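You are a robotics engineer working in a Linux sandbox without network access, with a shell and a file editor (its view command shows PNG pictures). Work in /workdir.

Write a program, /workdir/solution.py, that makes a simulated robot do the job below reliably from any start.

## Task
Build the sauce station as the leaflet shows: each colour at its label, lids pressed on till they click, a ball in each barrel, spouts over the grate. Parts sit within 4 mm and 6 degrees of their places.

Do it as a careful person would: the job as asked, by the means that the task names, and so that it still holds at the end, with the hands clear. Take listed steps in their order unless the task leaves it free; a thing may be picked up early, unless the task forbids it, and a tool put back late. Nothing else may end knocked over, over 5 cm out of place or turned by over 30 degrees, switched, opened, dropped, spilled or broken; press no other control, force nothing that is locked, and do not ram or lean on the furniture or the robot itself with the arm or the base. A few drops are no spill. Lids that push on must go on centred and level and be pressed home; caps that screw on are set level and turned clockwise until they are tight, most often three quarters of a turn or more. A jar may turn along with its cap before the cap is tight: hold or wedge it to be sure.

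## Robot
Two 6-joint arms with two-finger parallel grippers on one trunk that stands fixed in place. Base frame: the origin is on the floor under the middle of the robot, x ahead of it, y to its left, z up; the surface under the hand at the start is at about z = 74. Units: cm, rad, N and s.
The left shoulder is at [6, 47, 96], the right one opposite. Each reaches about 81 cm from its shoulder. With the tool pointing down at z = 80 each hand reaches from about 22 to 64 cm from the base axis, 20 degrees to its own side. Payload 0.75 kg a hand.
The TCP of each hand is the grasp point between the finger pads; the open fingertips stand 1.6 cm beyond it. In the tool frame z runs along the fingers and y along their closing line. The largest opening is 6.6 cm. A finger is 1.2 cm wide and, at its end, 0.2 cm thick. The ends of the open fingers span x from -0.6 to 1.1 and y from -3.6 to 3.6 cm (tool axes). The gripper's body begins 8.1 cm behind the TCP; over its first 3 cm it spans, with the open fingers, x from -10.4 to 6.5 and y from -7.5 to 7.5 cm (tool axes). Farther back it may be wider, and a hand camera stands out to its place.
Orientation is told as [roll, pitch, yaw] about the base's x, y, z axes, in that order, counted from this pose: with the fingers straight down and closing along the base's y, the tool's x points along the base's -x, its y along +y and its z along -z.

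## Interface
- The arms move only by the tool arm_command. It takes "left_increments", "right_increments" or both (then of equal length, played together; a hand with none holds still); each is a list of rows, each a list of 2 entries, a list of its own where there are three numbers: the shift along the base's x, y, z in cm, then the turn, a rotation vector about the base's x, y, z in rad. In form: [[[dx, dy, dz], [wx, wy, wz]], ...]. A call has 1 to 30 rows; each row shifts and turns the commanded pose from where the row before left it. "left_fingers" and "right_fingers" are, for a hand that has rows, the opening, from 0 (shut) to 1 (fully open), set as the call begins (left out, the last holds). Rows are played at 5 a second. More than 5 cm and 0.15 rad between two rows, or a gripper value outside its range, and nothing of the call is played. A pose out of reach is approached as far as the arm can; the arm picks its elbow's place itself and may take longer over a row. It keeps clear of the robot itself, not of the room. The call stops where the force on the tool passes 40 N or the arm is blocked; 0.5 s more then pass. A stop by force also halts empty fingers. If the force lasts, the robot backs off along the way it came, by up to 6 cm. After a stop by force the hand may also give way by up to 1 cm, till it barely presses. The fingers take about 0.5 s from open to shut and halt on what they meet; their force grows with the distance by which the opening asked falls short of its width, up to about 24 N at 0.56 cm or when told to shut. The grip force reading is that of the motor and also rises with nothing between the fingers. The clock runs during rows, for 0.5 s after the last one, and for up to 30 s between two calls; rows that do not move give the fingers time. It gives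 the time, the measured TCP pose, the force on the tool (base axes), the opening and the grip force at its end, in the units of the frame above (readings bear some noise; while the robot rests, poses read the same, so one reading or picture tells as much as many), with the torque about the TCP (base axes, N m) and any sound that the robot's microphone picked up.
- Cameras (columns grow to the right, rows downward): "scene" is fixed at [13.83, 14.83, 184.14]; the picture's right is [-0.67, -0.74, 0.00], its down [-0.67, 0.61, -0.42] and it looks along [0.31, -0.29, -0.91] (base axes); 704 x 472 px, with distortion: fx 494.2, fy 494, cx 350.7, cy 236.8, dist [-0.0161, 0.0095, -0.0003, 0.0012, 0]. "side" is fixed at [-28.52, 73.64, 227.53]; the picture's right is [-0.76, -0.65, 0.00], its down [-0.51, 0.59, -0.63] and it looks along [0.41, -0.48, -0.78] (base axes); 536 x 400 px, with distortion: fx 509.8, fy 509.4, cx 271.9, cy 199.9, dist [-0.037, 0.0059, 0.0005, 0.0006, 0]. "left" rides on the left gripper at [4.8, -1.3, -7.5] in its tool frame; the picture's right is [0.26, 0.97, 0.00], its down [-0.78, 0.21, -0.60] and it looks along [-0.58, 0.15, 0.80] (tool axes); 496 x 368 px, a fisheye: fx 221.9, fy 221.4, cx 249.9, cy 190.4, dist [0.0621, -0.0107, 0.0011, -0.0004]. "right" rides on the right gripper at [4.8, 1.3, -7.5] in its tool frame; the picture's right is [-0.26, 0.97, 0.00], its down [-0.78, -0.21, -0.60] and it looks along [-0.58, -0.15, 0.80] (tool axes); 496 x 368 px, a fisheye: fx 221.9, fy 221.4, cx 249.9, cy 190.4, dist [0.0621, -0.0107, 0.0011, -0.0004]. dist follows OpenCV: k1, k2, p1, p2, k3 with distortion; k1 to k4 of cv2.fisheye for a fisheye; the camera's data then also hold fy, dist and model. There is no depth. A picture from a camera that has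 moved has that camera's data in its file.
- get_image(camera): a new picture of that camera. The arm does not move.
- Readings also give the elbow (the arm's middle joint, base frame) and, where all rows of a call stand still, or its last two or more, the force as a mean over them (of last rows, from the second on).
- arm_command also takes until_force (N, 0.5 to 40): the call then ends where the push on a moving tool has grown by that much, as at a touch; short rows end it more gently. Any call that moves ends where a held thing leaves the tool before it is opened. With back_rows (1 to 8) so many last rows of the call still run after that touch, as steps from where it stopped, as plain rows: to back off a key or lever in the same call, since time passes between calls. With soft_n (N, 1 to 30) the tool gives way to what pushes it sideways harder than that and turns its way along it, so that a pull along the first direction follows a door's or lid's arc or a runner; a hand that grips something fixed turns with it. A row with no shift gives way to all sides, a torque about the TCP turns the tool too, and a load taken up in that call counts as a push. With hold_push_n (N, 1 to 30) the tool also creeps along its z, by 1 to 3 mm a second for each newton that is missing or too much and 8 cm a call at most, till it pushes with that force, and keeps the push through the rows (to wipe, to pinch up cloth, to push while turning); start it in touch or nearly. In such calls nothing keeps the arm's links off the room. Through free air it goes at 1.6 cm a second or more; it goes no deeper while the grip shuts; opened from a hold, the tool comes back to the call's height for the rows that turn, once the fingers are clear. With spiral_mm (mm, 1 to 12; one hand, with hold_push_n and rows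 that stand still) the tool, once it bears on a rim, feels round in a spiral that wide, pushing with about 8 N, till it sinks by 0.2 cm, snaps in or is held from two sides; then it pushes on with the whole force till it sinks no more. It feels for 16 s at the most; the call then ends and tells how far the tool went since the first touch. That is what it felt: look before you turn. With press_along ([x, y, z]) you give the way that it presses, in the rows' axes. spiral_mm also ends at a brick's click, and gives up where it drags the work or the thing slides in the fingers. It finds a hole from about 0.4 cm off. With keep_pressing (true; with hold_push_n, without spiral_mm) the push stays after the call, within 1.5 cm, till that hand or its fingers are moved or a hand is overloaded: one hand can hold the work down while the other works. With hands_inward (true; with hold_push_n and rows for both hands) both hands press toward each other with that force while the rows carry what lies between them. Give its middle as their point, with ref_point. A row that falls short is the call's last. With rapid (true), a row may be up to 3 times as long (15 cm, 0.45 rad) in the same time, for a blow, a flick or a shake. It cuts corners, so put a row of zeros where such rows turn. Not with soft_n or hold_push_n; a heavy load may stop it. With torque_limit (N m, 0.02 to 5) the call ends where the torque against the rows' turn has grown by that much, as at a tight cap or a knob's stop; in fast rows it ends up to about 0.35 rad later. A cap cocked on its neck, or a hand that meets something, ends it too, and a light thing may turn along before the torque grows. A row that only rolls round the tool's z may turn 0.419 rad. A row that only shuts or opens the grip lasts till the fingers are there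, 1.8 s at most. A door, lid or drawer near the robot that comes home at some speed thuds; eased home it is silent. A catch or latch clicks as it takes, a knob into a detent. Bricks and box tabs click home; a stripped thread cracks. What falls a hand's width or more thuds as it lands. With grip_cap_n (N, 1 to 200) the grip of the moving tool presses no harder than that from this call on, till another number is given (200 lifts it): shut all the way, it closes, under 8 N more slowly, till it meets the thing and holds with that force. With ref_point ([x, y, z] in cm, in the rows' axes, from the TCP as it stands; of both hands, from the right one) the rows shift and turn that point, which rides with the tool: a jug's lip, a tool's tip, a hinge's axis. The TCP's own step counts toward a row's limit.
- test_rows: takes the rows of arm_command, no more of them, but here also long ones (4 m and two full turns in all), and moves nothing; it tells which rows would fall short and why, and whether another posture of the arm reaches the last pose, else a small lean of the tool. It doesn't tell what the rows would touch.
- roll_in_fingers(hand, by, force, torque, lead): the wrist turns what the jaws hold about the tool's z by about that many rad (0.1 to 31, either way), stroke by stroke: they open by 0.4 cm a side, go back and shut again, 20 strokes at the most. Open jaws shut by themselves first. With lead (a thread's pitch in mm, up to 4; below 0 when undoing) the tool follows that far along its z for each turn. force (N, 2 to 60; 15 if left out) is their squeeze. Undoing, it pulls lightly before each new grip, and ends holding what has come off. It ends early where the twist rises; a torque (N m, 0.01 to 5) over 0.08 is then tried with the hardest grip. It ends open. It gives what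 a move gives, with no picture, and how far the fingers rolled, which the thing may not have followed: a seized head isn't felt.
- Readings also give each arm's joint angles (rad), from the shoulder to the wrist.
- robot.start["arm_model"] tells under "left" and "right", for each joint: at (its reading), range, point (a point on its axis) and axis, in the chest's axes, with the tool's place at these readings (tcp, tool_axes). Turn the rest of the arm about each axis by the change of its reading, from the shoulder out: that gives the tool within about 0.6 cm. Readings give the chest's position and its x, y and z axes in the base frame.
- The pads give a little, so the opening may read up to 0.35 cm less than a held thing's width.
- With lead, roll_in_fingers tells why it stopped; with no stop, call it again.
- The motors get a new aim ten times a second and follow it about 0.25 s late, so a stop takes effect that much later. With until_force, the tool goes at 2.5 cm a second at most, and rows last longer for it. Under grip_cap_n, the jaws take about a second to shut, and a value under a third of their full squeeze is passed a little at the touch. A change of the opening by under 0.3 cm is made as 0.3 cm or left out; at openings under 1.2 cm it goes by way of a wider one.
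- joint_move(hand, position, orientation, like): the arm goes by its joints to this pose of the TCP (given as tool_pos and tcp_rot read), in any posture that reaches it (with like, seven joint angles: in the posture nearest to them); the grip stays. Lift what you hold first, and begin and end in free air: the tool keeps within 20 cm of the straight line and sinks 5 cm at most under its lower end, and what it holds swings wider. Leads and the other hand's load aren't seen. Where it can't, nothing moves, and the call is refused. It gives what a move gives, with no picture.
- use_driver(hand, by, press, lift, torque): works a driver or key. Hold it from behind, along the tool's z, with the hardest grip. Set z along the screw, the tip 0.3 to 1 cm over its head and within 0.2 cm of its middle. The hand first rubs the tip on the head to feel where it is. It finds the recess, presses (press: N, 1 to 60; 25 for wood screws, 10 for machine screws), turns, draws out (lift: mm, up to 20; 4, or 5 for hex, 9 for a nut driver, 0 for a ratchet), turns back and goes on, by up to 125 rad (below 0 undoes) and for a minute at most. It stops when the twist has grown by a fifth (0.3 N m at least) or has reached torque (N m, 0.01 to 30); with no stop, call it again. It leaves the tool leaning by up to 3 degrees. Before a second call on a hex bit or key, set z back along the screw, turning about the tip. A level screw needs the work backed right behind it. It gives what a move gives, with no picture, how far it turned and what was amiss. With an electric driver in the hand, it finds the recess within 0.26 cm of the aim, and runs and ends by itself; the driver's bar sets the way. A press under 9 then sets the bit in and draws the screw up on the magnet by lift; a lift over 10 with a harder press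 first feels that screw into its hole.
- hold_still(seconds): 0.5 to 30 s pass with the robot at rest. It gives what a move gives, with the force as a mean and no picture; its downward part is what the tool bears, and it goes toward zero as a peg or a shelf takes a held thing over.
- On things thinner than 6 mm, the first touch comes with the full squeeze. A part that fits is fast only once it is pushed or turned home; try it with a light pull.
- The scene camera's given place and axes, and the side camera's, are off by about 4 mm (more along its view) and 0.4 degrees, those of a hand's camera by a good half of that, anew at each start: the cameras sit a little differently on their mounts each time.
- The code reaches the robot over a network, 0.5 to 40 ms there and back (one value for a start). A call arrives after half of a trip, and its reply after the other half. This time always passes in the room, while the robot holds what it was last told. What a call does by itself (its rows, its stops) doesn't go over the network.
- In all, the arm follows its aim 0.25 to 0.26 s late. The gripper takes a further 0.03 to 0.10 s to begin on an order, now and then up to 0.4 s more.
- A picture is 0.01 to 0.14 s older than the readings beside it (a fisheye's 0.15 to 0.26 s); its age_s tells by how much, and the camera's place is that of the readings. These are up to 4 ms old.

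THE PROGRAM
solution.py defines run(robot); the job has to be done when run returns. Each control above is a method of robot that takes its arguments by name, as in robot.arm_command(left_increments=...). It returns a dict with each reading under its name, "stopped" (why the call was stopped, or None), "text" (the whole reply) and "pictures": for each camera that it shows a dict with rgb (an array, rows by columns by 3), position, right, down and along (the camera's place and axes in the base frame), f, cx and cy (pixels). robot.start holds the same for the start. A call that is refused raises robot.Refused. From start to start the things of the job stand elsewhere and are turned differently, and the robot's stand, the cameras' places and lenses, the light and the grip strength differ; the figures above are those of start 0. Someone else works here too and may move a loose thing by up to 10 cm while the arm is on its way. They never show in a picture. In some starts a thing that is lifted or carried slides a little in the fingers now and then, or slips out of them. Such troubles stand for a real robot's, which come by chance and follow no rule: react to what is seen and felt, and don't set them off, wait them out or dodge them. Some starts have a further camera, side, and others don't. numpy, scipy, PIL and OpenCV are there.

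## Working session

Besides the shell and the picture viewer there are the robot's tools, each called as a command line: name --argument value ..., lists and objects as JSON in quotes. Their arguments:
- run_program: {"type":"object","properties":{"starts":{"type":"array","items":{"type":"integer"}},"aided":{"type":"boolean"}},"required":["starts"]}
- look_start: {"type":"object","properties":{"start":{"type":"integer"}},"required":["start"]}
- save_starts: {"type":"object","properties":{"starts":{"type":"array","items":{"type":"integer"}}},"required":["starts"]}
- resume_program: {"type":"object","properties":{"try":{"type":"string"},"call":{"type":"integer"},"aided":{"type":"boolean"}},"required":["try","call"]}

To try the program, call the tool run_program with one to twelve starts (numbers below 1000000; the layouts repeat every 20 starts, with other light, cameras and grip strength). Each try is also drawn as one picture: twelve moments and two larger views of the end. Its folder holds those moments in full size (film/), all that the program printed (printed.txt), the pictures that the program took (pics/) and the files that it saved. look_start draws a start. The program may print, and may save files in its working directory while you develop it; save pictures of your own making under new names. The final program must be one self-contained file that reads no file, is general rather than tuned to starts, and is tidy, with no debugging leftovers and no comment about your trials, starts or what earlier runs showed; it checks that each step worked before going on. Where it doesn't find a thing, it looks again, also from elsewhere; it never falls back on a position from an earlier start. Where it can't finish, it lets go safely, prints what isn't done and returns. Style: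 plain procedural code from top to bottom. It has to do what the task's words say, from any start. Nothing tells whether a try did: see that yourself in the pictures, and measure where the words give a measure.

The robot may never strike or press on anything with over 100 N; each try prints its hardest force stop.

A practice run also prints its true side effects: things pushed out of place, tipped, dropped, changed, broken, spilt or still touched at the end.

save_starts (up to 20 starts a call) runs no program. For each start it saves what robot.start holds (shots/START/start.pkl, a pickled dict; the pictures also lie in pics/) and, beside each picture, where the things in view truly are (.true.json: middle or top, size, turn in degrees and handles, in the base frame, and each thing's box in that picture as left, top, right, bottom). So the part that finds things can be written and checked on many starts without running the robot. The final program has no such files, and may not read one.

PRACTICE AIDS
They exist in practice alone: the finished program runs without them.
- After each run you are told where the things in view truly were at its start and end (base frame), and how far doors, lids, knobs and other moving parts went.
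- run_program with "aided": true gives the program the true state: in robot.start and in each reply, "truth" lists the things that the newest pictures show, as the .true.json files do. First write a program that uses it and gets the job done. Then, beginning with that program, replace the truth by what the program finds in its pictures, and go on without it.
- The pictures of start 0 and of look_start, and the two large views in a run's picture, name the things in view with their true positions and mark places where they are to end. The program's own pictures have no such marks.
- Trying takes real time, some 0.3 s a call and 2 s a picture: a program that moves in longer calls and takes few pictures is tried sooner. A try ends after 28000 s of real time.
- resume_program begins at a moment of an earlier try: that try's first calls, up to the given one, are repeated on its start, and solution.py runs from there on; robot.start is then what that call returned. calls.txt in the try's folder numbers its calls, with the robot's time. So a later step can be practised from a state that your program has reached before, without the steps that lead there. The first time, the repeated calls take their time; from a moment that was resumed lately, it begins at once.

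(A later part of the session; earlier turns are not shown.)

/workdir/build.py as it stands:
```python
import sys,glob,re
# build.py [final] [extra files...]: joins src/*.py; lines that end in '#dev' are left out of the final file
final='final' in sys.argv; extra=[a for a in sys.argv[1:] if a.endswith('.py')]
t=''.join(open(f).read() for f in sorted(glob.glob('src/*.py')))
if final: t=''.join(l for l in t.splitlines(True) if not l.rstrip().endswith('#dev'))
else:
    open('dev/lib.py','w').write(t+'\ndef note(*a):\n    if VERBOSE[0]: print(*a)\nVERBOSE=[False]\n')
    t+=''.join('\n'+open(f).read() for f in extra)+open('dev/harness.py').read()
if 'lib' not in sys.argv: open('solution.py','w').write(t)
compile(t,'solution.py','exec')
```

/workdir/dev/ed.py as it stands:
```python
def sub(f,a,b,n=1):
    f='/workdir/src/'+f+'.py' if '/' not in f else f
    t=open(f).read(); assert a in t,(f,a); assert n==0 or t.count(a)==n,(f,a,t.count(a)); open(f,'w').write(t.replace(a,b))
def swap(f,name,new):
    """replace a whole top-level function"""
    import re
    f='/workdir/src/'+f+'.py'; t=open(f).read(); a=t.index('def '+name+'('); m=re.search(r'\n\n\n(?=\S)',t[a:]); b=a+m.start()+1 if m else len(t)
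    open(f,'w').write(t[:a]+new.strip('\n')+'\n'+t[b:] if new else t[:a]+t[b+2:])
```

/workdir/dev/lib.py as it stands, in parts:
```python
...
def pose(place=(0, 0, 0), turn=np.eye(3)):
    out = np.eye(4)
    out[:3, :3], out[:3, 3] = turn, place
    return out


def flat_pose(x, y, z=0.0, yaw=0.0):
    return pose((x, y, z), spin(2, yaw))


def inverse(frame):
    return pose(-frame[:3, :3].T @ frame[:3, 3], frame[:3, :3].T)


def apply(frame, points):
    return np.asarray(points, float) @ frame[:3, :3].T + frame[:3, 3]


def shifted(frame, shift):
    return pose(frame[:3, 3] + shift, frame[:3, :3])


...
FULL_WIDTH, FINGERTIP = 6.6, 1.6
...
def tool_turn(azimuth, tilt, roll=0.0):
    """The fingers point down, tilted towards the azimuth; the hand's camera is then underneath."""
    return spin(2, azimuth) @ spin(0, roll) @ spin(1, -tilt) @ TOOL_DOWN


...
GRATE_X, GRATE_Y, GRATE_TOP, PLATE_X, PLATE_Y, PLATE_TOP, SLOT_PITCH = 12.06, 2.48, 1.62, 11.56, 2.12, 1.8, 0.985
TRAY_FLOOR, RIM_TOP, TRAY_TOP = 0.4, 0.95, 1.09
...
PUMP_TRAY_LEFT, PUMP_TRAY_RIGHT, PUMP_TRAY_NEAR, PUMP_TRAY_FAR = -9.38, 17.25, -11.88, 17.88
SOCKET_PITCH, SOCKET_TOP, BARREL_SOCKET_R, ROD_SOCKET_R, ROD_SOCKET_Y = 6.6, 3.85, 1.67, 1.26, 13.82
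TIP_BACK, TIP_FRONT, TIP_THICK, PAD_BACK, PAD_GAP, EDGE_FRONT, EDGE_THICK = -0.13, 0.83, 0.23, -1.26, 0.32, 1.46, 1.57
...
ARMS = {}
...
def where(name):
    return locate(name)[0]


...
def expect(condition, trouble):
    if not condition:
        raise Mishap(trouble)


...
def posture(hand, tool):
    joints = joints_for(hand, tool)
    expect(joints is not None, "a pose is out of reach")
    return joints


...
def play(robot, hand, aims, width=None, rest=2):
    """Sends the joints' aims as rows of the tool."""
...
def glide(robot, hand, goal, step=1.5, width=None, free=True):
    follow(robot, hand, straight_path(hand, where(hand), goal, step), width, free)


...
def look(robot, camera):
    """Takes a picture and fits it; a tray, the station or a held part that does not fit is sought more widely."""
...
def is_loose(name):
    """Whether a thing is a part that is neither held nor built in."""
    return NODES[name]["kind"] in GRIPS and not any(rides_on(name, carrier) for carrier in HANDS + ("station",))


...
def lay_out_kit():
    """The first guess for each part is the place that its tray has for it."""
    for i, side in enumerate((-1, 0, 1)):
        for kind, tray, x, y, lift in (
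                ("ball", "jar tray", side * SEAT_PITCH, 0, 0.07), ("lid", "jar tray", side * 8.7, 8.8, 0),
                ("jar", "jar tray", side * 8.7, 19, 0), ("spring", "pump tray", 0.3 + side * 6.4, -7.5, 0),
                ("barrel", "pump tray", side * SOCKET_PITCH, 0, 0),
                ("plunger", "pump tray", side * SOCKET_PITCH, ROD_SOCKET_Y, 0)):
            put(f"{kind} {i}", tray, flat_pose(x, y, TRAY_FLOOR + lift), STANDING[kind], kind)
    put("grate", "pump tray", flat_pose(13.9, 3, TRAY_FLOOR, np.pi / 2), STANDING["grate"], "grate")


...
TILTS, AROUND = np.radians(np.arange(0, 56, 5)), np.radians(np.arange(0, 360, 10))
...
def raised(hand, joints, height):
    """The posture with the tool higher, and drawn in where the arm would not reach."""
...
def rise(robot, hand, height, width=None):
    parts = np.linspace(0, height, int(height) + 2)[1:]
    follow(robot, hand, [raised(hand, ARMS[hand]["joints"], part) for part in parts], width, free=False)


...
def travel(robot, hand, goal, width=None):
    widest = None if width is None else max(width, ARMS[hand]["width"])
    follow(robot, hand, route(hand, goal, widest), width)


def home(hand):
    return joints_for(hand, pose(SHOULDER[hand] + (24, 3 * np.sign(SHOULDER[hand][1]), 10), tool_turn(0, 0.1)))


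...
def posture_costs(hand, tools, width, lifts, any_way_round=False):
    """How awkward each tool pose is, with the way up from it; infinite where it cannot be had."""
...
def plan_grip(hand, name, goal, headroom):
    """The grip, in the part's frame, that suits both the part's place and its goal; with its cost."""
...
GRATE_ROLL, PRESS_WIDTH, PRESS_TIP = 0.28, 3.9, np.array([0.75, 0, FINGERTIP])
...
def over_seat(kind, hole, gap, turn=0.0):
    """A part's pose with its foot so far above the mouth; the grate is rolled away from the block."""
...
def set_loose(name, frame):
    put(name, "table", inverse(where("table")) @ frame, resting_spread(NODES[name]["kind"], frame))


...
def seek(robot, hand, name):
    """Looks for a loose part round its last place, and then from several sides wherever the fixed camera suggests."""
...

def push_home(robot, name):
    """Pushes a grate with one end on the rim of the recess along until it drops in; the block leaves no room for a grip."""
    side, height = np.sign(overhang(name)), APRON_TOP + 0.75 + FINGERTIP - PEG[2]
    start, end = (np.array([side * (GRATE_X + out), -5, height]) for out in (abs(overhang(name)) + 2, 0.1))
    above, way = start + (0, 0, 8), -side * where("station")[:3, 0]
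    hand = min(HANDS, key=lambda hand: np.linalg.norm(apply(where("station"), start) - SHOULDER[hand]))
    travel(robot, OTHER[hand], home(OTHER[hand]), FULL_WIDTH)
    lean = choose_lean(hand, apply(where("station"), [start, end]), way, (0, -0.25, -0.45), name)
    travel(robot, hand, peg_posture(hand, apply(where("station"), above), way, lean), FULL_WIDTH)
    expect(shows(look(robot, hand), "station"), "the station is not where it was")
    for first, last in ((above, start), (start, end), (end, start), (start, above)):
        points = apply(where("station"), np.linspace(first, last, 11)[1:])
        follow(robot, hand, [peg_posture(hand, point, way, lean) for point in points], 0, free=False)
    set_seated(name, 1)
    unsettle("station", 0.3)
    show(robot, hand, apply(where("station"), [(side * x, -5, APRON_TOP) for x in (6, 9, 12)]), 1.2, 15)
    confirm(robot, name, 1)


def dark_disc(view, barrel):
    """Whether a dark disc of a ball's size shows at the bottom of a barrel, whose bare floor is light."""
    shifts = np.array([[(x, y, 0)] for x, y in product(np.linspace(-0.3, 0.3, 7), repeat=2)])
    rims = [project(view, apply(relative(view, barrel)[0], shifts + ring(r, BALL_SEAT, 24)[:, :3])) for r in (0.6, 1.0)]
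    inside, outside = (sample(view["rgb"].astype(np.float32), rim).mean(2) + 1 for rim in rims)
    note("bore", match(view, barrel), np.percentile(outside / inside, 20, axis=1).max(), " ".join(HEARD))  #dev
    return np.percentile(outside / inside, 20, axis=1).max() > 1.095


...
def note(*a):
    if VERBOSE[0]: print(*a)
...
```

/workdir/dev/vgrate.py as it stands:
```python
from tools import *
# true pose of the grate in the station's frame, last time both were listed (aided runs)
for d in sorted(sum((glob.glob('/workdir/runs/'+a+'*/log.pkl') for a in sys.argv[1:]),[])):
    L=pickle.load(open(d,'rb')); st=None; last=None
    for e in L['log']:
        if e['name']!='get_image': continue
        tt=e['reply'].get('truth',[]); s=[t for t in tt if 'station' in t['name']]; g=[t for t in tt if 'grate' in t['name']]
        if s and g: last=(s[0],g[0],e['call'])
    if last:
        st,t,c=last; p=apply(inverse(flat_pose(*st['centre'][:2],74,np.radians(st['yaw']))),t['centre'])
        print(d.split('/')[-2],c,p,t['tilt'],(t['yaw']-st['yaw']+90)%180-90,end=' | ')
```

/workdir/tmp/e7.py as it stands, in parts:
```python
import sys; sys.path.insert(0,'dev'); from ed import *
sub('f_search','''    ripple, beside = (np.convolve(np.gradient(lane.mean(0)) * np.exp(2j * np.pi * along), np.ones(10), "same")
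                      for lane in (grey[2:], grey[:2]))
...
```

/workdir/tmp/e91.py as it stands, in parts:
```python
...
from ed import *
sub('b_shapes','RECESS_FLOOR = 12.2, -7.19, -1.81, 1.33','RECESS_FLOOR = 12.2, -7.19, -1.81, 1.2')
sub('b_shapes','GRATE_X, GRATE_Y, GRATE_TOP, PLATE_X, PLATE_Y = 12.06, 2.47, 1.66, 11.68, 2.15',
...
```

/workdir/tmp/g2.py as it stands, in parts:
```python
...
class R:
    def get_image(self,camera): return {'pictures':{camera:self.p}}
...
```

```bash
cd /workdir && cp -r src tmp/src_029 && python - <<'E'
import sys; sys.path.insert(0,'dev')
from ed import *
sub('i_job','''def dark_disc(view, barrel):''','''def hemmed_in(hand, name):
    """Whether the grate lies so near the other parts on its tray that the open hand has no room round it."""
    x, y, _ = apply(inverse(where("pump tray")), where(name)[:3, 3])
    return (SOCKET_PITCH < x < GRATE_PLACE and PUMP_TRAY_NEAR < y < PUMP_TRAY_FAR
            and not np.isfinite(plan_grip(hand, name, over_seat("grate", 1, 0), 3)[1]))


def rake_out(robot, hand, name):
    """Draws the grate out to the rim of its tray with the shut fingertips, which go down between the other parts."""
    alongs, turns = np.arange(-5, 5.1, 0.5), [tool_turn(np.pi / 2, tilt) for tilt in TILTS[5:9]]
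    starts = [pose((along, GRATE_Y + 1.5, 0.8) - turn @ PRESS_TIP, turn) for along in alongs for turn in turns]
    costs = posture_costs(hand, where(name) @ starts, 0, (0, 6, 13)) + 0.1 * np.repeat(alongs, len(turns)) ** 2
    expect(np.isfinite(costs.min()), "the grate is out of reach")
    travel(robot, hand, raised(hand, posture(hand, where(name) @ starts[costs.argmin()]), 13), FULL_WIDTH)
    look(robot, hand)
    play(robot, hand, [], 0, rest=4)
    start, way = where(name) @ starts[costs.argmin()], where("pump tray")[:3, 0]
    length = GRATE_PLACE - apply(inverse(where("pump tray")), where(name)[:3, 3])[0]
    note("rake", costs.min(), alongs[costs.argmin() // 4], costs.argmin() % 4, length)  #dev
    glide(robot, hand, start, 0.6)
    note("rake down", (where(hand) - start)[:3, 3])  #dev
    glide(robot, hand, shifted(start, (length + 0.7) * way), 0.3, free=False)
    note("raked", (where(hand) - start)[:3, 3], ARMS[hand]["force"])  #dev
    rise(robot, hand, 13)
    set_loose(name, shifted(where(name), length * way))
    seek(robot, hand, name)


def dark_disc(view, barrel):''')
sub('i_job','''                push_home(robot, name)
''','''                push_home(robot, name)
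            if is_loose(name) and kind == "grate" and hemmed_in(usual, name):
                rake_out(robot, usual, name)
''')
sub('f_search','flat_pose(13.9, 3, TRAY_FLOOR, np.pi / 2)','flat_pose(GRATE_PLACE, 3, TRAY_FLOOR, np.pi / 2)')
sub('b_shapes','SOCKET_PITCH, SOCKET_TOP, BARREL_SOCKET_R, ROD_SOCKET_R, ROD_SOCKET_Y = 6.6, 3.85, 1.67, 1.26, 13.82','SOCKET_PITCH, SOCKET_TOP, BARREL_SOCKET_R, ROD_SOCKET_R, ROD_SOCKET_Y, GRATE_PLACE = 6.6, 3.85, 1.67, 1.26, 13.82, 13.9')
E
cat > dev/x_resumed.py <<'E'
STEPS = STEPS[:1]
_job = run
def run(robot):
    pics = {}
    for c in ("scene", "left", "right"):
        r = robot.get_image(camera=c); pics[c] = r["pictures"][c]
    robot.start = {**robot.start, **r, "pictures": pics}
    _job(robot)
E
python build.py dev/x_resumed.py
```

```text
(no output)
```

resume_program --try "029_start263" --call 104

```text
start 263: the program ran to its end; ended at 501 s after 105 calls; force stops 0; side effects: none; picture: runs/031_start263/film.png
truly, at the start (base frame, cm): sauce station middle [53.5, -4.0, 77.3], turned 84.0 degrees; brown sauce jar middle [60.5, 18.4, 79.4], turned -90.0 degrees; pump barrel middle [44.9, -24.5, 80.4], turned -90.0 degrees; valve ball middle [41.5, 34.1, 75.2], turned -90.0 degrees; pump spring middle [37.4, -25.0, 76.6], turned -90.0 degrees; brown plunger middle [55.6, -37.6, 79.1], turned -90.0 degrees; yellow sauce jar middle [60.5, 35.8, 79.4], turned -90.0 degrees; pump barrel middle [45.0, -31.1, 80.4], turned -90.0 degrees; valve ball middle [41.5, 27.1, 75.2], turned -90.0 degrees; pump spring middle [37.5, -31.4, 76.6], turned -90.0 degrees; yellow plunger middle [55.5, -24.4, 79.1], turned -90.0 degrees; red sauce jar middle [60.5, 27.1, 79.4], turned -90.0 degrees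; pump barrel middle [45.0, -37.7, 80.4], turned -90.0 degrees; valve ball middle [41.5, 20.1, 75.2], turned -90.0 degrees; pump spring middle [37.5, -37.8, 76.6], turned -90.0 degrees; red plunger middle [55.6, -31.0, 79.1], turned -90.0 degrees
truly, at the end (base frame, cm): sauce station middle [44.9, -5.8, 77.3], turned 0.0 degrees; brown sauce jar middle [60.5, 18.4, 79.4], turned -90.0 degrees; pump barrel middle [44.9, -24.1, 80.4], turned -88.0 degrees; valve ball middle [41.5, 34.1, 75.2], turned -90.0 degrees; pump spring middle [37.4, -24.8, 76.6], turned -89.0 degrees; brown plunger middle [55.7, -37.1, 79.0], turned -92.0 degrees; yellow sauce jar middle [60.5, 35.8, 79.4], turned -90.0 degrees; pump barrel middle [45.0, -30.7, 80.4], turned -88.0 degrees; valve ball middle [41.5, 27.1, 75.2], turned -90.0 degrees; pump spring middle [37.5, -31.2, 76.6], turned -89.0 degrees; yellow plunger middle [55.5, -23.8, 79.0], turned -92.0 degrees; red sauce jar middle [60.5, 27.1, 79.4], turned -90.0 degrees; pump barrel middle [45.0, -37.3, 80.4], turned -88.0 degrees; valve ball middle [41.5, 20.1, 75.2], turned -90.0 degrees; pump spring middle [37.5, -37.5, 76.6], turned -89.0 degrees; red plunger middle [55.6, -30.5, 79.0], turned -91.0 degrees
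The sauce station is built.
calls 105 real 308 cpu 31
```

```bash
cd /workdir && grep -v "drag\|slots" runs/031_start263/notes.txt | cut -c1-200 | tail -40
```

```text
[8] search pump tray scene camera [0.67 0.67 0.67 0.67] [ 45.12 -30.74  74.  ]
[8] search station scene camera [0.83 0.83 0.83 0.83] [44.49 -4.72 74.  ]
[15] missing grate 0.05
[15] search grate right camera [0.82 0.82 0.82 0.7 ] [ 50.15 -42.45  74.4 ]
[21] station 0.71 (44.1-4.4j) -4.16
[34] station 0.73 (44.7-5.3j) -0.16
[34] slid 0.22
[34] {0: 'brown', 1: 'yellow', 2: 'red'}
[38] tight route right -0.05 [2.01 1.91] {}
[42] rake 5.01 -0.5 2 2.12
[43] rake down [-0.05 -0.23 -0.1 ]
[44] raked [ 0.07 -2.49  0.05] [-7.3  2.8  3.2]
[46] tight route right -0.25 [2.87 1.97] {}
[49] tight route right -0.27 [2.03 4.33] {}
[52] search grate right camera [0.74 0.73 0.69 0.67] [ 50.26 -44.7   74.36]
[52] plan grate right 12.62 0.05 1
[55] slot shift right camera 0.04
[55] before grate 0.81
[57] slot shift right camera 0.01
[57] before grate 0.8
[58] down [ 0.07 -0.01  0.24]
[63] at grip [-0.03  0.03 -0.19]
[64] grip grate 4.98
[66] slot shift right camera -0.1
[66] lifted grate 0.82 4.98
[66] place grate 1 4.86 0.
[69] tight route right -1.13 [3.16 0.98] {'station': 1.0, 'left': -0.4}
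[73] slot shift right camera -0.12
[73] align [ 0.01 -0.37  1.17] [ 0.65 -0.16 -0.18] [0.67, 0.73] [0.73, 0.75]
[78] slot shift right camera -0.02
[78] align [0.09 0.04 0.17] [-0.25  0.08 -0.14] [0.63, 0.71] [0.76, 0.78]
[85] slot shift right camera 0.03
[85] align [-0.13 -0.1   0.03] [ 0.07 -0.3  -0.05] [0.64, 0.73] [0.75, 0.69]
[92] slot shift right camera 0.
[92] align [-0.08 -0.04 -0.36] [ 0.08 -0.17  0.44] [0.68, 0.75] [0.78, 0.72]
[94] lowered 0.36 [ 0.19  0.09 -0.14] 16.42
[98] inspect grate left 0.84
[99] slot shift right camera 0.
[99] inspect grate right 0.79
[99] placed grate [ 0.13 -0.13  0.  ] 0.46 -0.07
```

View /workdir/runs/031_start263/film.png

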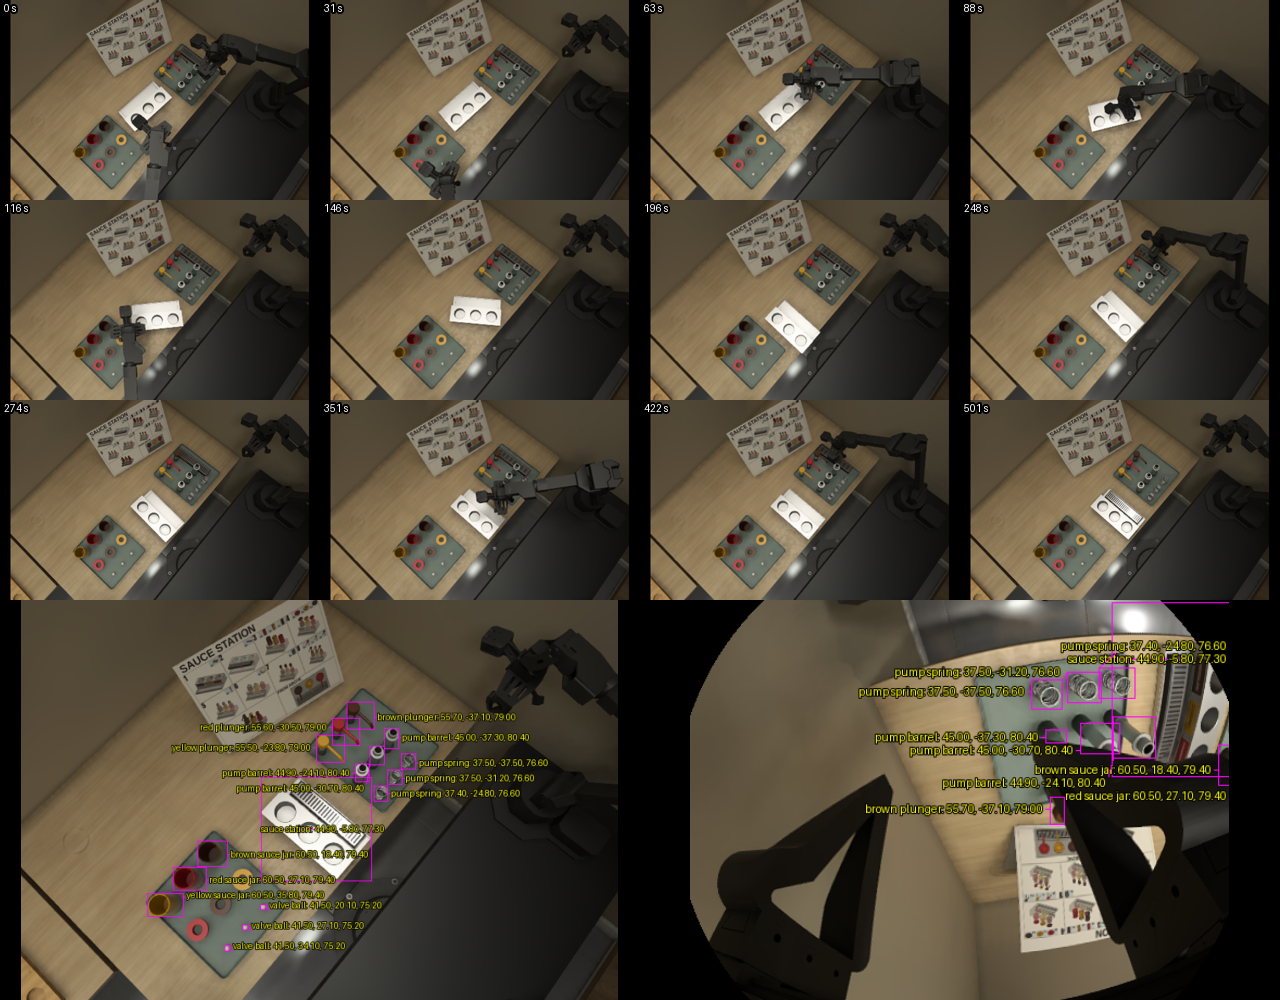

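```bash
cd /workdir && cat > dev/x_hem.py <<'E'
STEPS = STEPS[:1]
_labels = read_labels
def read_labels(robot):
    out = _labels(robot)
    rng = np.random.default_rng(int(robot.start["pictures"]["scene"]["rgb"].sum()))
    d, along, lengthwise = rng.uniform(1.3, 3.0), rng.uniform(-1.2, 1.2), rng.choice([-2.0, 0, 0])
    hand = "right"; travel(robot, "left", home("left")); g = where("grate")
    turn = tool_turn(np.pi / 2, 0.5)
    hold = pose((along, -GRATE_Y - 1.3, 1.05) - turn @ PRESS_TIP, turn)
    travel(robot, hand, raised(hand, posture(hand, g @ hold), 12), FULL_WIDTH); look(robot, hand); play(robot, hand, [], 0, rest=4)
    g = where("grate"); glide(robot, hand, g @ hold, 0.6)
    glide(robot, hand, shifted(g @ hold, (d + 1.2) * g[:3, 1]), 0.3, free=False)
    glide(robot, hand, g @ hold, 0.6); rise(robot, hand, 13)
    print("shoved", round(d, 1), round(along, 1))
    return out
E
python build.py dev/x_hem.py
```

```text
(no output)
```

run_program --starts '[260,261,265,266,270,271]' --aided true

```text
start 260: the program ran to its end; ended at 397 s after 147 calls; force stops 0; side effects: none; picture: runs/032_start260/film.png
truly, at the start (base frame, cm): sauce station middle [50.4, -8.9, 77.3], turned -95.0 degrees; brown sauce jar middle [59.7, 12.4, 79.4], turned -93.0 degrees; pump barrel middle [44.5, -30.9, 80.4], turned -87.0 degrees; valve ball middle [41.5, 29.1, 75.2], turned -93.0 degrees; pump spring middle [37.0, -31.8, 76.6], turned -87.0 degrees; brown plunger middle [55.8, -43.6, 79.1], turned -87.0 degrees; yellow sauce jar middle [60.6, 29.8, 79.4], turned -93.0 degrees; pump barrel middle [44.8, -37.5, 80.4], turned -87.0 degrees; valve ball middle [41.2, 22.1, 75.2], turned -93.0 degrees; pump spring middle [37.4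, -38.2, 76.6], turned -87.0 degrees; yellow plunger middle [55.1, -30.4, 79.1], turned -87.0 degrees; red sauce jar middle [60.1, 21.1, 79.4], turned -93.0 degrees; pump barrel middle [45.1, -44.1, 80.4], turned -87.0 degrees; valve ball middle [40.8, 15.1, 75.2], turned -93.0 degrees; pump spring middle [37.7, -44.5, 76.6], turned -87.0 degrees; red plunger middle [55.4, -37.0, 79.1], turned -87.0 degrees
truly, at the end (base frame, cm): sauce station middle [39.5, -6.9, 77.3], turned -87.0 degrees; brown sauce jar middle [59.7, 12.4, 79.4], turned -93.0 degrees; pump barrel middle [44.5, -30.4, 80.4], turned -88.0 degrees; valve ball middle [41.5, 29.1, 75.2], turned -93.0 degrees; pump spring middle [37.0, -31.1, 76.6], turned -88.0 degrees; brown plunger middle [55.6, -42.6, 79.0], turned -98.0 degrees; yellow sauce jar middle [60.6, 29.8, 79.4], turned -93.0 degrees; pump barrel middle [44.7, -37.0, 80.4], turned -87.0 degrees; valve ball middle [41.2, 22.1, 75.2], turned -93.0 degrees; pump spring middle [37.3, -37.4, 76.6], turned -88.0 degrees; yellow plunger middle [55.1, -29.6, 79.0], turned -95.0 degrees; red sauce jar middle [60.1, 21.1, 79.4], turned -93.0 degrees; pump barrel middle [45.0, -43.6, 80.4], turned -88.0 degrees; valve ball middle [40.8, 15.1, 75.2], turned -93.0 degrees; pump spring middle [37.5, -44.0, 76.6], turned -88.0 degrees; red plunger middle [55.3, -36.4, 79.0], turned -91.0 degrees
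shoved 2.9 0.6
mishap 97 grate the grate is not where it was
The sauce station is built.
calls 147 real 283 cpu 39

start 261: the program ran to its end; ended at 268 s after 102 calls; force stops 0; side effects: none; picture: runs/032_start261/film.png
truly, at the start (base frame, cm): sauce station middle [43.6, -4.4, 77.3], turned -88.0 degrees; brown sauce jar middle [53.8, 17.5, 79.4], turned -90.0 degrees; pump barrel middle [40.7, -24.7, 80.4], turned -87.0 degrees; valve ball middle [34.8, 33.2, 75.2], turned -90.0 degrees; pump spring middle [33.2, -25.6, 76.6], turned -87.0 degrees; brown plunger middle [52.0, -37.3, 79.1], turned -87.0 degrees; yellow sauce jar middle [53.8, 34.9, 79.4], turned -90.0 degrees; pump barrel middle [41.0, -31.3, 80.4], turned -87.0 degrees; valve ball middle [34.8, 26.2, 75.2], turned -90.0 degrees; pump spring middle [33.6, -32.0, 76.6], turned -87.0 degrees; yellow plunger middle [51.3, -24.1, 79.1], turned -87.0 degrees; red sauce jar middle [53.8, 26.2, 79.4], turned -90.0 degrees; pump barrel middle [41.4, -37.9, 80.4], turned -87.0 degrees; valve ball middle [34.8, 19.2, 75.2], turned -90.0 degrees; pump spring middle [33.9, -38.4, 76.6], turned -87.0 degrees; red plunger middle [51.6, -30.7, 79.1], turned -87.0 degrees
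truly, at the end (base frame, cm): sauce station middle [38.8, -3.4, 77.3], turned -87.0 degrees; brown sauce jar middle [53.8, 17.5, 79.4], turned -90.0 degrees; pump barrel middle [41.0, -25.4, 80.4], turned -88.0 degrees; valve ball middle [34.8, 33.2, 75.2], turned -90.0 degrees; pump spring middle [33.5, -25.9, 76.6], turned -88.0 degrees; brown plunger middle [52.2, -37.4, 79.0], turned -103.0 degrees; yellow sauce jar middle [53.8, 34.9, 79.4], turned -90.0 degrees; pump barrel middle [41.3, -31.9, 80.4], turned -90.0 degrees; valve ball middle [34.8, 26.2, 75.2], turned -90.0 degrees; pump spring middle [33.7, -32.3, 76.6], turned -88.0 degrees; yellow plunger middle [51.7, -24.5, 79.0], turned -98.0 degrees; red sauce jar middle [53.8, 26.2, 79.4], turned -90.0 degrees; pump barrel middle [41.4, -38.5, 80.4], turned -89.0 degrees; valve ball middle [34.8, 19.2, 75.2], turned -90.0 degrees; pump spring middle [34.0, -38.8, 76.6], turned -87.0 degrees; red plunger middle [51.9, -31.2, 79.0], turned -96.0 degrees
shoved 2.6 0.7
mishap 50 grate the grate is not where it was
The sauce station is built.
calls 102 real 198 cpu 31

start 265: the program ran to its end; ended at 306 s after 110 calls; force stops 0; side effects: none; picture: runs/032_start265/film.png
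truly, at the start (base frame, cm): sauce station middle [57.2, -2.6, 77.3], turned -90.0 degrees; brown sauce jar middle [66.8, 18.2, 79.4], turned -89.0 degrees; pump barrel middle [55.0, -21.5, 80.4], turned -88.0 degrees; valve ball middle [47.5, 33.6, 75.2], turned -89.0 degrees; pump spring middle [47.6, -22.2, 76.6], turned -88.0 degrees; brown plunger middle [66.0, -34.4, 79.1], turned -88.0 degrees; yellow sauce jar middle [66.5, 35.6, 79.4], turned -89.0 degrees; pump barrel middle [55.2, -28.1, 80.4], turned -88.0 degrees; valve ball middle [47.7, 26.6, 75.2], turned -89.0 degrees; pump spring middle [47.7, -28.6, 76.6], turned -88.0 degrees; yellow plunger middle [65.7, -21.2, 79.1], turned -88.0 degrees; red sauce jar middle [66.7, 26.9, 79.4], turned -89.0 degrees; pump barrel middle [55.4, -34.7, 80.4], turned -88.0 degrees; valve ball middle [47.8, 19.6, 75.2], turned -89.0 degrees; pump spring middle [47.9, -35.0, 76.6], turned -88.0 degrees; red plunger middle [65.8, -27.8, 79.1], turned -88.0 degrees
truly, at the end (base frame, cm): sauce station middle [47.6, -2.2, 77.3], turned -88.0 degrees; brown sauce jar middle [66.8, 18.2, 79.4], turned -89.0 degrees; pump barrel middle [55.1, -21.2, 80.4], turned -91.0 degrees; valve ball middle [47.5, 33.6, 75.2], turned -89.0 degrees; pump spring middle [47.5, -21.9, 76.6], turned -89.0 degrees; brown plunger middle [65.9, -34.3, 79.0], turned -88.0 degrees; yellow sauce jar middle [66.5, 35.6, 79.4], turned -89.0 degrees; pump barrel middle [55.2, -27.8, 80.4], turned -91.0 degrees; valve ball middle [47.7, 26.6, 75.2], turned -89.0 degrees; pump spring middle [47.7, -28.3, 76.6], turned -89.0 degrees; yellow plunger middle [65.7, -21.0, 79.0], turned -89.0 degrees; red sauce jar middle [66.7, 26.9, 79.4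], turned -89.0 degrees; pump barrel middle [55.3, -34.4, 80.4], turned -90.0 degrees; valve ball middle [47.8, 19.6, 75.2], turned -89.0 degrees; pump spring middle [47.8, -34.4, 76.6], turned -89.0 degrees; red plunger middle [65.8, -27.7, 79.0], turned -88.0 degrees
shoved 2.3 -0.9
mishap 55 grate the grate is not where it was
The sauce station is built.
calls 110 real 230 cpu 40

start 266: the program ran to its end; ended at 331 s after 133 calls; force stops 0; side effects: none; picture: runs/032_start266/film.png
truly, at the start (base frame, cm): sauce station middle [48.7, -9.1, 77.3], turned -86.0 degrees; brown sauce jar middle [59.0, 11.9, 79.4], turned -95.0 degrees; pump barrel middle [49.5, -30.2, 80.4], turned -96.0 degrees; valve ball middle [41.3, 29.0, 75.2], turned -95.0 degrees; pump spring middle [42.0, -29.9, 76.6], turned -96.0 degrees; brown plunger middle [58.8, -44.4, 79.1], turned -96.0 degrees; yellow sauce jar middle [60.3, 29.2, 79.4], turned -95.0 degrees; pump barrel middle [48.9, -36.7, 80.4], turned -96.0 degrees; valve ball middle [40.7, 22.1, 75.2], turned -95.0 degrees; pump spring middle [41.4, -36.3, 76.6], turned -96.0 degrees; yellow plunger middle [60.1, -31.2, 79.1], turned -96.0 degrees; red sauce jar middle [59.7, 20.6, 79.4], turned -95.0 degrees; pump barrel middle [48.2, -43.3, 80.4], turned -96.0 degrees; valve ball middle [40.2, 15.1, 75.2], turned -95.0 degrees; pump spring middle [40.8, -42.7, 76.6], turned -96.0 degrees; red plunger middle [59.5, -37.8, 79.1], turned -96.0 degrees
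truly, at the end (base frame, cm): sauce station middle [41.0, -6.9, 77.3], turned -91.0 degrees; brown sauce jar middle [59.0, 11.9, 79.4], turned -95.0 degrees; pump barrel middle [49.5, -30.1, 80.4], turned -97.0 degrees; valve ball middle [41.3, 29.0, 75.2], turned -95.0 degrees; pump spring middle [42.0, -29.7, 76.6], turned -96.0 degrees; brown plunger middle [58.6, -44.1, 79.0], turned -102.0 degrees; yellow sauce jar middle [60.3, 29.2, 79.4], turned -95.0 degrees; pump barrel middle [48.8, -36.6, 80.4], turned -96.0 degrees; valve ball middle [40.7, 22.1, 75.2], turned -95.0 degrees; pump spring middle [41.3, -35.9, 76.6], turned -96.0 degrees; yellow plunger middle [60.1, -31.0, 79.0], turned -102.0 degrees; red sauce jar middle [59.7, 20.6, 79.4], turned -95.0 degrees; pump barrel middle [48.1, -43.2, 80.4], turned -95.0 degrees; valve ball middle [40.2, 15.1, 75.2], turned -95.0 degrees; pump spring middle [40.6, -42.6, 76.6], turned -96.0 degrees; red plunger middle [59.3, -37.8, 79.0], turned -98.0 degrees
shoved 2.5 1.1
mishap 78 grate the grate is not where it was
The sauce station is built.
calls 133 real 260 cpu 34

start 270: the program ran to its end; ended at 294 s after 127 calls; force stops 0; side effects: none; picture: runs/032_start270/film.png
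truly, at the start (base frame, cm): sauce station middle [43.7, -4.5, 77.3], turned -86.0 degrees; brown sauce jar middle [48.8, 17.5, 79.4], turned -90.0 degrees; pump barrel middle [37.1, -25.5, 80.4], turned -84.0 degrees; valve ball middle [29.8, 33.2, 75.2], turned -90.0 degrees; pump spring middle [29.7, -26.8, 76.6], turned -84.0 degrees; brown plunger middle [49.1, -37.4, 79.1], turned -84.0 degrees; yellow sauce jar middle [48.8, 34.9, 79.4], turned -90.0 degrees; pump barrel middle [37.8, -32.0, 80.4], turned -84.0 degrees; valve ball middle [29.8, 26.2, 75.2], turned -90.0 degrees; pump spring middle [30.4, -33.2, 76.6], turned -84.0 degrees; yellow plunger middle [47.6, -24.3, 79.1], turned -84.0 degrees; red sauce jar middle [48.8, 26.2, 79.4], turned -90.0 degrees; pump barrel middle [38.5, -38.6, 80.4], turned -84.0 degrees; valve ball middle [29.8, 19.2, 75.2], turned -90.0 degrees; pump spring middle [31.1, -39.5, 76.6], turned -84.0 degrees; red plunger middle [48.4, -30.9, 79.1], turned -84.0 degrees
truly, at the end (base frame, cm): sauce station middle [38.9, -3.3, 77.3], turned -85.0 degrees; brown sauce jar middle [48.8, 17.5, 79.4], turned -90.0 degrees; pump barrel middle [37.0, -25.4, 80.4], turned -84.0 degrees; valve ball middle [29.8, 33.2, 75.2], turned -90.0 degrees; pump spring middle [29.5, -26.5, 76.6], turned -84.0 degrees; brown plunger middle [48.9, -37.2, 79.0], turned -87.0 degrees; yellow sauce jar middle [48.8, 34.9, 79.4], turned -90.0 degrees; pump barrel middle [37.6, -31.9, 80.4], turned -83.0 degrees; valve ball middle [29.8, 26.2, 75.2], turned -90.0 degrees; pump spring middle [30.2, -32.8, 76.6], turned -84.0 degrees; yellow plunger middle [47.5, -24.2, 79.0], turned -86.0 degrees; red sauce jar middle [48.8, 26.2, 79.4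], turned -90.0 degrees; pump barrel middle [38.3, -38.5, 80.4], turned -84.0 degrees; valve ball middle [29.8, 19.2, 75.2], turned -90.0 degrees; pump spring middle [30.9, -39.7, 76.6], turned -84.0 degrees; red plunger middle [48.2, -30.8, 79.0], turned -85.0 degrees
shoved 2.1 0.9
mishap 51 grate the grate is not where it was
The sauce station is built.
calls 127 real 227 cpu 36

start 271: the program ran to its end; ended at 287 s after 109 calls; force stops 0; side effects: none; picture: runs/032_start271/film.png
truly, at the start (base frame, cm): sauce station middle [41.3, -3.7, 77.3], turned -96.0 degrees; brown sauce jar middle [56.2, 17.2, 79.4], turned -91.0 degrees; pump barrel middle [42.5, -26.6, 80.4], turned -97.0 degrees; valve ball middle [37.4, 33.1, 75.2], turned -91.0 degrees; pump spring middle [35.0, -26.2, 76.6], turned -97.0 degrees; brown plunger middle [51.4, -41.1, 79.1], turned -97.0 degrees; yellow sauce jar middle [56.4, 34.6, 79.4], turned -91.0 degrees; pump barrel middle [41.6, -33.2, 80.4], turned -97.0 degrees; valve ball middle [37.3, 26.1, 75.2], turned -91.0 degrees; pump spring middle [34.2, -32.6, 76.6], turned -97.0 degrees; yellow plunger middle [53.0, -28.0, 79.1], turned -97.0 degrees; red sauce jar middle [56.3, 25.9, 79.4], turned -91.0 degrees; pump barrel middle [40.8, -39.7, 80.4], turned -97.0 degrees; valve ball middle [37.3, 19.1, 75.2], turned -91.0 degrees; pump spring middle [33.4, -38.9, 76.6], turned -97.0 degrees; red plunger middle [52.2, -34.5, 79.1], turned -97.0 degrees
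truly, at the end (base frame, cm): sauce station middle [38.6, -2.9, 77.3], turned -85.0 degrees; brown sauce jar middle [56.2, 17.2, 79.4], turned -91.0 degrees; pump barrel middle [42.5, -26.4, 80.4], turned -95.0 degrees; valve ball middle [37.4, 33.1, 75.2], turned -91.0 degrees; pump spring middle [35.0, -25.8, 76.6], turned -98.0 degrees; brown plunger middle [51.2, -40.9, 79.0], turned -98.0 degrees; yellow sauce jar middle [56.4, 34.6, 79.4], turned -91.0 degrees; pump barrel middle [41.6, -32.9, 80.4], turned -97.0 degrees; valve ball middle [37.3, 26.1, 75.2], turned -91.0 degrees; pump spring middle [34.2, -32.1, 76.6], turned -98.0 degrees; yellow plunger middle [53.0, -27.7, 79.0], turned -100.0 degrees; red sauce jar middle [56.3, 25.9, 79.4], turned -91.0 degrees; pump barrel middle [40.7, -39.5, 80.4], turned -96.0 degrees; valve ball middle [37.3, 19.1, 75.2], turned -91.0 degrees; pump spring middle [33.3, -38.5, 76.6], turned -98.0 degrees; red plunger middle [52.1, -34.3, 79.0], turned -99.0 degrees
shoved 1.7 -0.8
mishap 51 grate the grate is not where it was
The sauce station is built.
calls 109 real 209 cpu 32
```

```bash
cd /workdir && for d in runs/032_start*; do echo $d; grep -h "rake\|plan grate\|placed\|search grate\|grip grate\|down " $d/notes.txt | cut -c1-130; done; ./py dev/vgrate.py 032 2>&1 | tail -8
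```

```text
runs/032_start260
[94] plan grate right 13.21 10.05 1
[97] search grate right camera [0.67 0.6  0.56 0.55] [ 47.67 -48.31  74.38]
[103] rake 8.55 2. 3 3.16
[104] rake down [ 0.09  0.15 -0.02]
[105] raked [ 0.27 -3.6   0.05] [-9.4  4.8  4.4]
[112] search grate right camera [0.75 0.75 0.74 0.66] [ 47.87 -51.76  74.4 ]
[112] plan grate right 9.41 5.05 1
[118] down [-0.06  0.02 -0.01]
[119] grip grate 5.24
[141] placed grate [-0.18 -0.01  0.04] 0.17 -179.94
runs/032_start261
[47] plan grate right 13.19 5.05 1
[50] search grate right camera [0.73 0.63 0.58 0.54] [ 44.75 -41.81  74.37]
[56] rake 8.51 2.5 3 3.21
[57] rake down [-0.18  0.05 -0.04]
[58] raked [ 0.23 -3.51  0.11] [-8.6  3.7  6.1]
[65] search grate right camera [0.73 0.73 0.73 0.63] [ 45.16 -45.3   74.38]
[65] plan grate right 9.55 5.05 1
[72] down [-0.06 -0.11 -0.11]
[74] grip grate 5.27
[96] placed grate [-0.15  0.03  0.06] 0.38 179.72
runs/032_start265
[51] plan grate right 13.21 5.05 1
[55] search grate right camera [0.78 0.78 0.65 0.64] [ 58.75 -38.78  74.41]
[60] rake 7.32 1.5 3 3.07
[61] rake down [-0.18  0.02 -0.  ]
[62] raked [-0.23 -3.29  0.12] [-13.3   2.1   5. ]
[70] search grate right camera [0.82 0.82 0.82 0.71] [ 58.68 -42.08  74.36]
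[70] plan grate right 10.11 5.05 1
[76] down [-0.11 -0.03  0.01]
[77] grip grate 5.28
[104] placed grate [-0.21 -0.08 -0.01] 0.02 -179.98
runs/032_start266
[75] plan grate right 13.9 5.05 1
[78] search grate right camera [0.75 0.74 0.69 0.67] [ 50.65 -47.52  74.31]
[84] rake 8.41 2. 3 3.1
[85] rake down [ 0.01  0.14 -0.1 ]
[86] raked [-0.38 -3.56  0.05] [-8.9  4.9  5. ]
[93] search grate right camera [0.78 0.78 0.77 0.69] [ 50.12 -51.01  74.35]
[93] plan grate right 9.32 0.05 1
[99] down [ 0.02 -0.01 -0.05]
[100] grip grate 5.24
[127] placed grate [-0.12  0.1  -0.03] 0.06 179.79
runs/032_start270
[48] plan grate right 13.44 10.05 1
[51] search grate right camera [0.81 0.76 0.76 0.7 ] [ 42.11 -42.53  74.38]
[57] rake 7.61 2. 3 2.72
[58] rake down [-0.02 -0.01 -0.07]
[59] raked [ 0.42 -3.39  0.07] [-6.5  3.5  4.7]
[66] search grate right camera [0.86 0.86 0.86 0.75] [ 42.64 -45.59  74.36]
[66] plan grate right 9.86 5.05 1
[72] down [0.06 0.1  0.11]
[73] grip grate 5.22
[121] placed grate [-0.2  -0.18  0.07] 0.07 179.84
runs/032_start271
[48] plan grate right 13.12 10.05 1
[51] search grate right camera [0.81 0.76 0.75 0.75] [ 43.04 -45.25  74.4 ]
[57] rake 5.27 1.5 2 2.38
[58] rake down [ 0.02  0.06 -0.11]
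[59] raked [-0.11 -3.03  0.26] [ 1.7  1.4 -4.9]
[65] search grate right camera [0.82 0.82 0.81 0.69] [ 42.93 -47.88  74.39]
[65] plan grate right 10.03 5.05 1
[71] down [-0.07 -0.1   0.02]
[73] grip grate 5.25
[103] placed grate [-0.2  -0.09  0.05] 0.29 179.93
```

```bash
cd /workdir && python - <<'E'
import sys; sys.path.insert(0,'dev')
from ed import *
sub('i_job','(length + 0.7) * way','(length + 0.3) * way')
sub('i_job','Draws the grate out to the rim of its tray with','Draws the grate back to its place on the tray with')
E
python build.py dev/x_hem.py; grep -n "joint_move" runs/029_start269/calls.txt | tr '\n' ';'; echo; grep -c joint_move runs/029_start26*/calls.txt
```

```text
1:1 0.8 s joint_move;4:4 13.6 s joint_move;31:31 89.1 s joint_move;32:32 89.8 s joint_move;44:44 114.3 s joint_move;45:45 115.0 s joint_move;191:191 432.6 s joint_move;234:234 520.2 s joint_move;272:272 578.7 s joint_move;303:303 623.2 s joint_move;341:341 692.0 s joint_move;384:384 763.9 s joint_move;421:421 821.9 s joint_move;460:460 895.1 s joint_move;517:517 974.4 s joint_move;544:544 1022.2 s joint_move;552:552 1032.3 s joint_move;553:553 1033.0 s joint_move;564:564 1067.6 s joint_move;600:600 1146.2 s joint_move;632:632 1212.9 s joint_move;679:679 1289.5 s joint_move;711:711 1360.5 s joint_move;741:741 1413.5 s joint_move;778:778 1473.2 s joint_move;809:809 1540.0 s joint_move;849:849 1600.4 s joint_move;880:880 1650.5 s joint_move;916:916 1706.5 s joint_move;
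runs/029_start260/calls.txt:21
runs/029_start261/calls.txt:24
runs/029_start262/calls.txt:23
runs/029_start263/calls.txt:3
runs/029_start264/calls.txt:21
runs/029_start265/calls.txt:21
runs/029_start266/calls.txt:21
runs/029_start267/calls.txt:21
runs/029_start268/calls.txt:22
runs/029_start269/calls.txt:29
```

run_program --starts '[260,261,268]' --aided true

```text
start 260: the program ran to its end; ended at 309 s after 118 calls; force stops 0; side effects: none; picture: runs/033_start260/film.png
truly, at the start (base frame, cm): sauce station middle [50.4, -8.9, 77.3], turned -95.0 degrees; brown sauce jar middle [59.7, 12.4, 79.4], turned -93.0 degrees; pump barrel middle [44.5, -30.9, 80.4], turned -87.0 degrees; valve ball middle [41.5, 29.1, 75.2], turned -93.0 degrees; pump spring middle [37.0, -31.8, 76.6], turned -87.0 degrees; brown plunger middle [55.8, -43.6, 79.1], turned -87.0 degrees; yellow sauce jar middle [60.6, 29.8, 79.4], turned -93.0 degrees; pump barrel middle [44.8, -37.5, 80.4], turned -87.0 degrees; valve ball middle [41.2, 22.1, 75.2], turned -93.0 degrees; pump spring middle [37.4, -38.2, 76.6], turned -87.0 degrees; yellow plunger middle [55.1, -30.4, 79.1], turned -87.0 degrees; red sauce jar middle [60.1, 21.1, 79.4], turned -93.0 degrees; pump barrel middle [45.1, -44.1, 80.4], turned -87.0 degrees; valve ball middle [40.8, 15.1, 75.2], turned -93.0 degrees; pump spring middle [37.7, -44.5, 76.6], turned -87.0 degrees; red plunger middle [55.4, -37.0, 79.1], turned -87.0 degrees
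truly, at the end (base frame, cm): sauce station middle [39.1, -5.8, 77.3], turned -91.0 degrees; brown sauce jar middle [59.7, 12.4, 79.4], turned -93.0 degrees; pump barrel middle [44.5, -30.3, 80.4], turned -89.0 degrees; valve ball middle [41.5, 29.1, 75.2], turned -93.0 degrees; pump spring middle [37.0, -31.4, 76.6], turned -87.0 degrees; brown plunger middle [55.7, -42.8, 79.0], turned -90.0 degrees; yellow sauce jar middle [60.6, 29.8, 79.4], turned -93.0 degrees; pump barrel middle [44.8, -36.9, 80.4], turned -88.0 degrees; valve ball middle [41.2, 22.1, 75.2], turned -93.0 degrees; pump spring middle [37.4, -37.5, 76.6], turned -87.0 degrees; yellow plunger middle [55.1, -29.7, 79.0], turned -88.0 degrees; red sauce jar middle [60.1, 21.1, 79.4], turned -93.0 degrees; pump barrel middle [45.1, -43.5, 80.4], turned -88.0 degrees; valve ball middle [40.8, 15.1, 75.2], turned -93.0 degrees; pump spring middle [37.7, -43.9, 76.6], turned -87.0 degrees; red plunger middle [55.4, -36.2, 79.0], turned -90.0 degrees
shoved 2.9 0.6
mishap 68 grate the grate is not where it was
The sauce station is built.
calls 118 real 231 cpu 32

start 261: the program ran to its end; ended at 336 s after 145 calls; force stops 0; side effects: none; picture: runs/033_start261/film.png
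truly, at the start (base frame, cm): sauce station middle [43.6, -4.4, 77.3], turned -88.0 degrees; brown sauce jar middle [53.8, 17.5, 79.4], turned -90.0 degrees; pump barrel middle [40.7, -24.7, 80.4], turned -87.0 degrees; valve ball middle [34.8, 33.2, 75.2], turned -90.0 degrees; pump spring middle [33.2, -25.6, 76.6], turned -87.0 degrees; brown plunger middle [52.0, -37.3, 79.1], turned -87.0 degrees; yellow sauce jar middle [53.8, 34.9, 79.4], turned -90.0 degrees; pump barrel middle [41.0, -31.3, 80.4], turned -87.0 degrees; valve ball middle [34.8, 26.2, 75.2], turned -90.0 degrees; pump spring middle [33.6, -32.0, 76.6], turned -87.0 degrees; yellow plunger middle [51.3, -24.1, 79.1], turned -87.0 degrees; red sauce jar middle [53.8, 26.2, 79.4], turned -90.0 degrees; pump barrel middle [41.4, -37.9, 80.4], turned -87.0 degrees; valve ball middle [34.8, 19.2, 75.2], turned -90.0 degrees; pump spring middle [33.9, -38.4, 76.6], turned -87.0 degrees; red plunger middle [51.6, -30.7, 79.1], turned -87.0 degrees
truly, at the end (base frame, cm): sauce station middle [39.0, -3.5, 77.3], turned -87.0 degrees; brown sauce jar middle [53.8, 17.5, 79.4], turned -90.0 degrees; pump barrel middle [41.1, -24.2, 80.4], turned -89.0 degrees; valve ball middle [34.8, 33.2, 75.2], turned -90.0 degrees; pump spring middle [33.7, -24.8, 76.6], turned -88.0 degrees; brown plunger middle [52.3, -36.2, 79.0], turned -102.0 degrees; yellow sauce jar middle [53.8, 34.9, 79.4], turned -90.0 degrees; pump barrel middle [41.4, -30.8, 80.4], turned -89.0 degrees; valve ball middle [34.8, 26.2, 75.2], turned -90.0 degrees; pump spring middle [33.9, -31.2, 76.6], turned -88.0 degrees; yellow plunger middle [51.8, -23.3, 79.0], turned -96.0 degrees; red sauce jar middle [53.8, 26.2, 79.4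], turned -90.0 degrees; pump barrel middle [41.6, -37.4, 80.4], turned -88.0 degrees; valve ball middle [34.8, 19.2, 75.2], turned -90.0 degrees; pump spring middle [34.2, -38.0, 76.6], turned -85.0 degrees; red plunger middle [52.0, -29.7, 79.0], turned -100.0 degrees
shoved 2.6 0.7
mishap 50 grate the grate is not where it was
mishap 76 grate the grate's seat is out of reach
mishap 78 grate the grate's seat is out of reach
mishap 80 grate the grate's seat is out of reach
The sauce station is built.
calls 145 real 285 cpu 42

start 268: the program ran to its end; ended at 272 s after 111 calls; force stops 0; side effects: none; picture: runs/033_start268/film.png
truly, at the start (base frame, cm): sauce station middle [46.7, -3.8, 77.3], turned -89.0 degrees; brown sauce jar middle [54.3, 16.9, 79.4], turned -89.0 degrees; pump barrel middle [42.3, -26.5, 80.4], turned -94.0 degrees; valve ball middle [35.0, 32.3, 75.2], turned -89.0 degrees; pump spring middle [34.8, -26.5, 76.6], turned -94.0 degrees; brown plunger middle [52.1, -40.4, 79.1], turned -94.0 degrees; yellow sauce jar middle [54.0, 34.3, 79.4], turned -89.0 degrees; pump barrel middle [41.9, -33.1, 80.4], turned -94.0 degrees; valve ball middle [35.1, 25.3, 75.2], turned -89.0 degrees; pump spring middle [34.4, -32.9, 76.6], turned -94.0 degrees; yellow plunger middle [53.0, -27.2, 79.1], turned -94.0 degrees; red sauce jar middle [54.1, 25.6, 79.4], turned -89.0 degrees; pump barrel middle [41.5, -39.7, 80.4], turned -94.0 degrees; valve ball middle [35.2, 18.3, 75.2], turned -89.0 degrees; pump spring middle [34.0, -39.3, 76.6], turned -94.0 degrees; red plunger middle [52.5, -33.8, 79.1], turned -94.0 degrees
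truly, at the end (base frame, cm): sauce station middle [36.9, -3.9, 77.3], turned -89.0 degrees; brown sauce jar middle [54.3, 16.9, 79.4], turned -89.0 degrees; pump barrel middle [42.4, -26.1, 80.4], turned -95.0 degrees; valve ball middle [35.0, 32.3, 75.2], turned -89.0 degrees; pump spring middle [34.8, -26.1, 76.6], turned -94.0 degrees; brown plunger middle [52.0, -39.9, 79.0], turned -95.0 degrees; yellow sauce jar middle [54.0, 34.3, 79.4], turned -89.0 degrees; pump barrel middle [41.9, -32.7, 80.4], turned -94.0 degrees; valve ball middle [35.1, 25.3, 75.2], turned -89.0 degrees; pump spring middle [34.4, -32.5, 76.6], turned -94.0 degrees; yellow plunger middle [52.9, -26.8, 79.0], turned -95.0 degrees; red sauce jar middle [54.1, 25.6, 79.4], turned -89.0 degrees; pump barrel middle [41.5, -39.2, 80.4], turned -94.0 degrees; valve ball middle [35.2, 18.3, 75.2], turned -89.0 degrees; pump spring middle [34.0, -38.8, 76.6], turned -94.0 degrees; red plunger middle [52.5, -33.2, 79.0], turned -96.0 degrees
shoved 1.8 -0.7
mishap 51 grate the grate is not where it was
The sauce station is built.
calls 111 real 214 cpu 32
```

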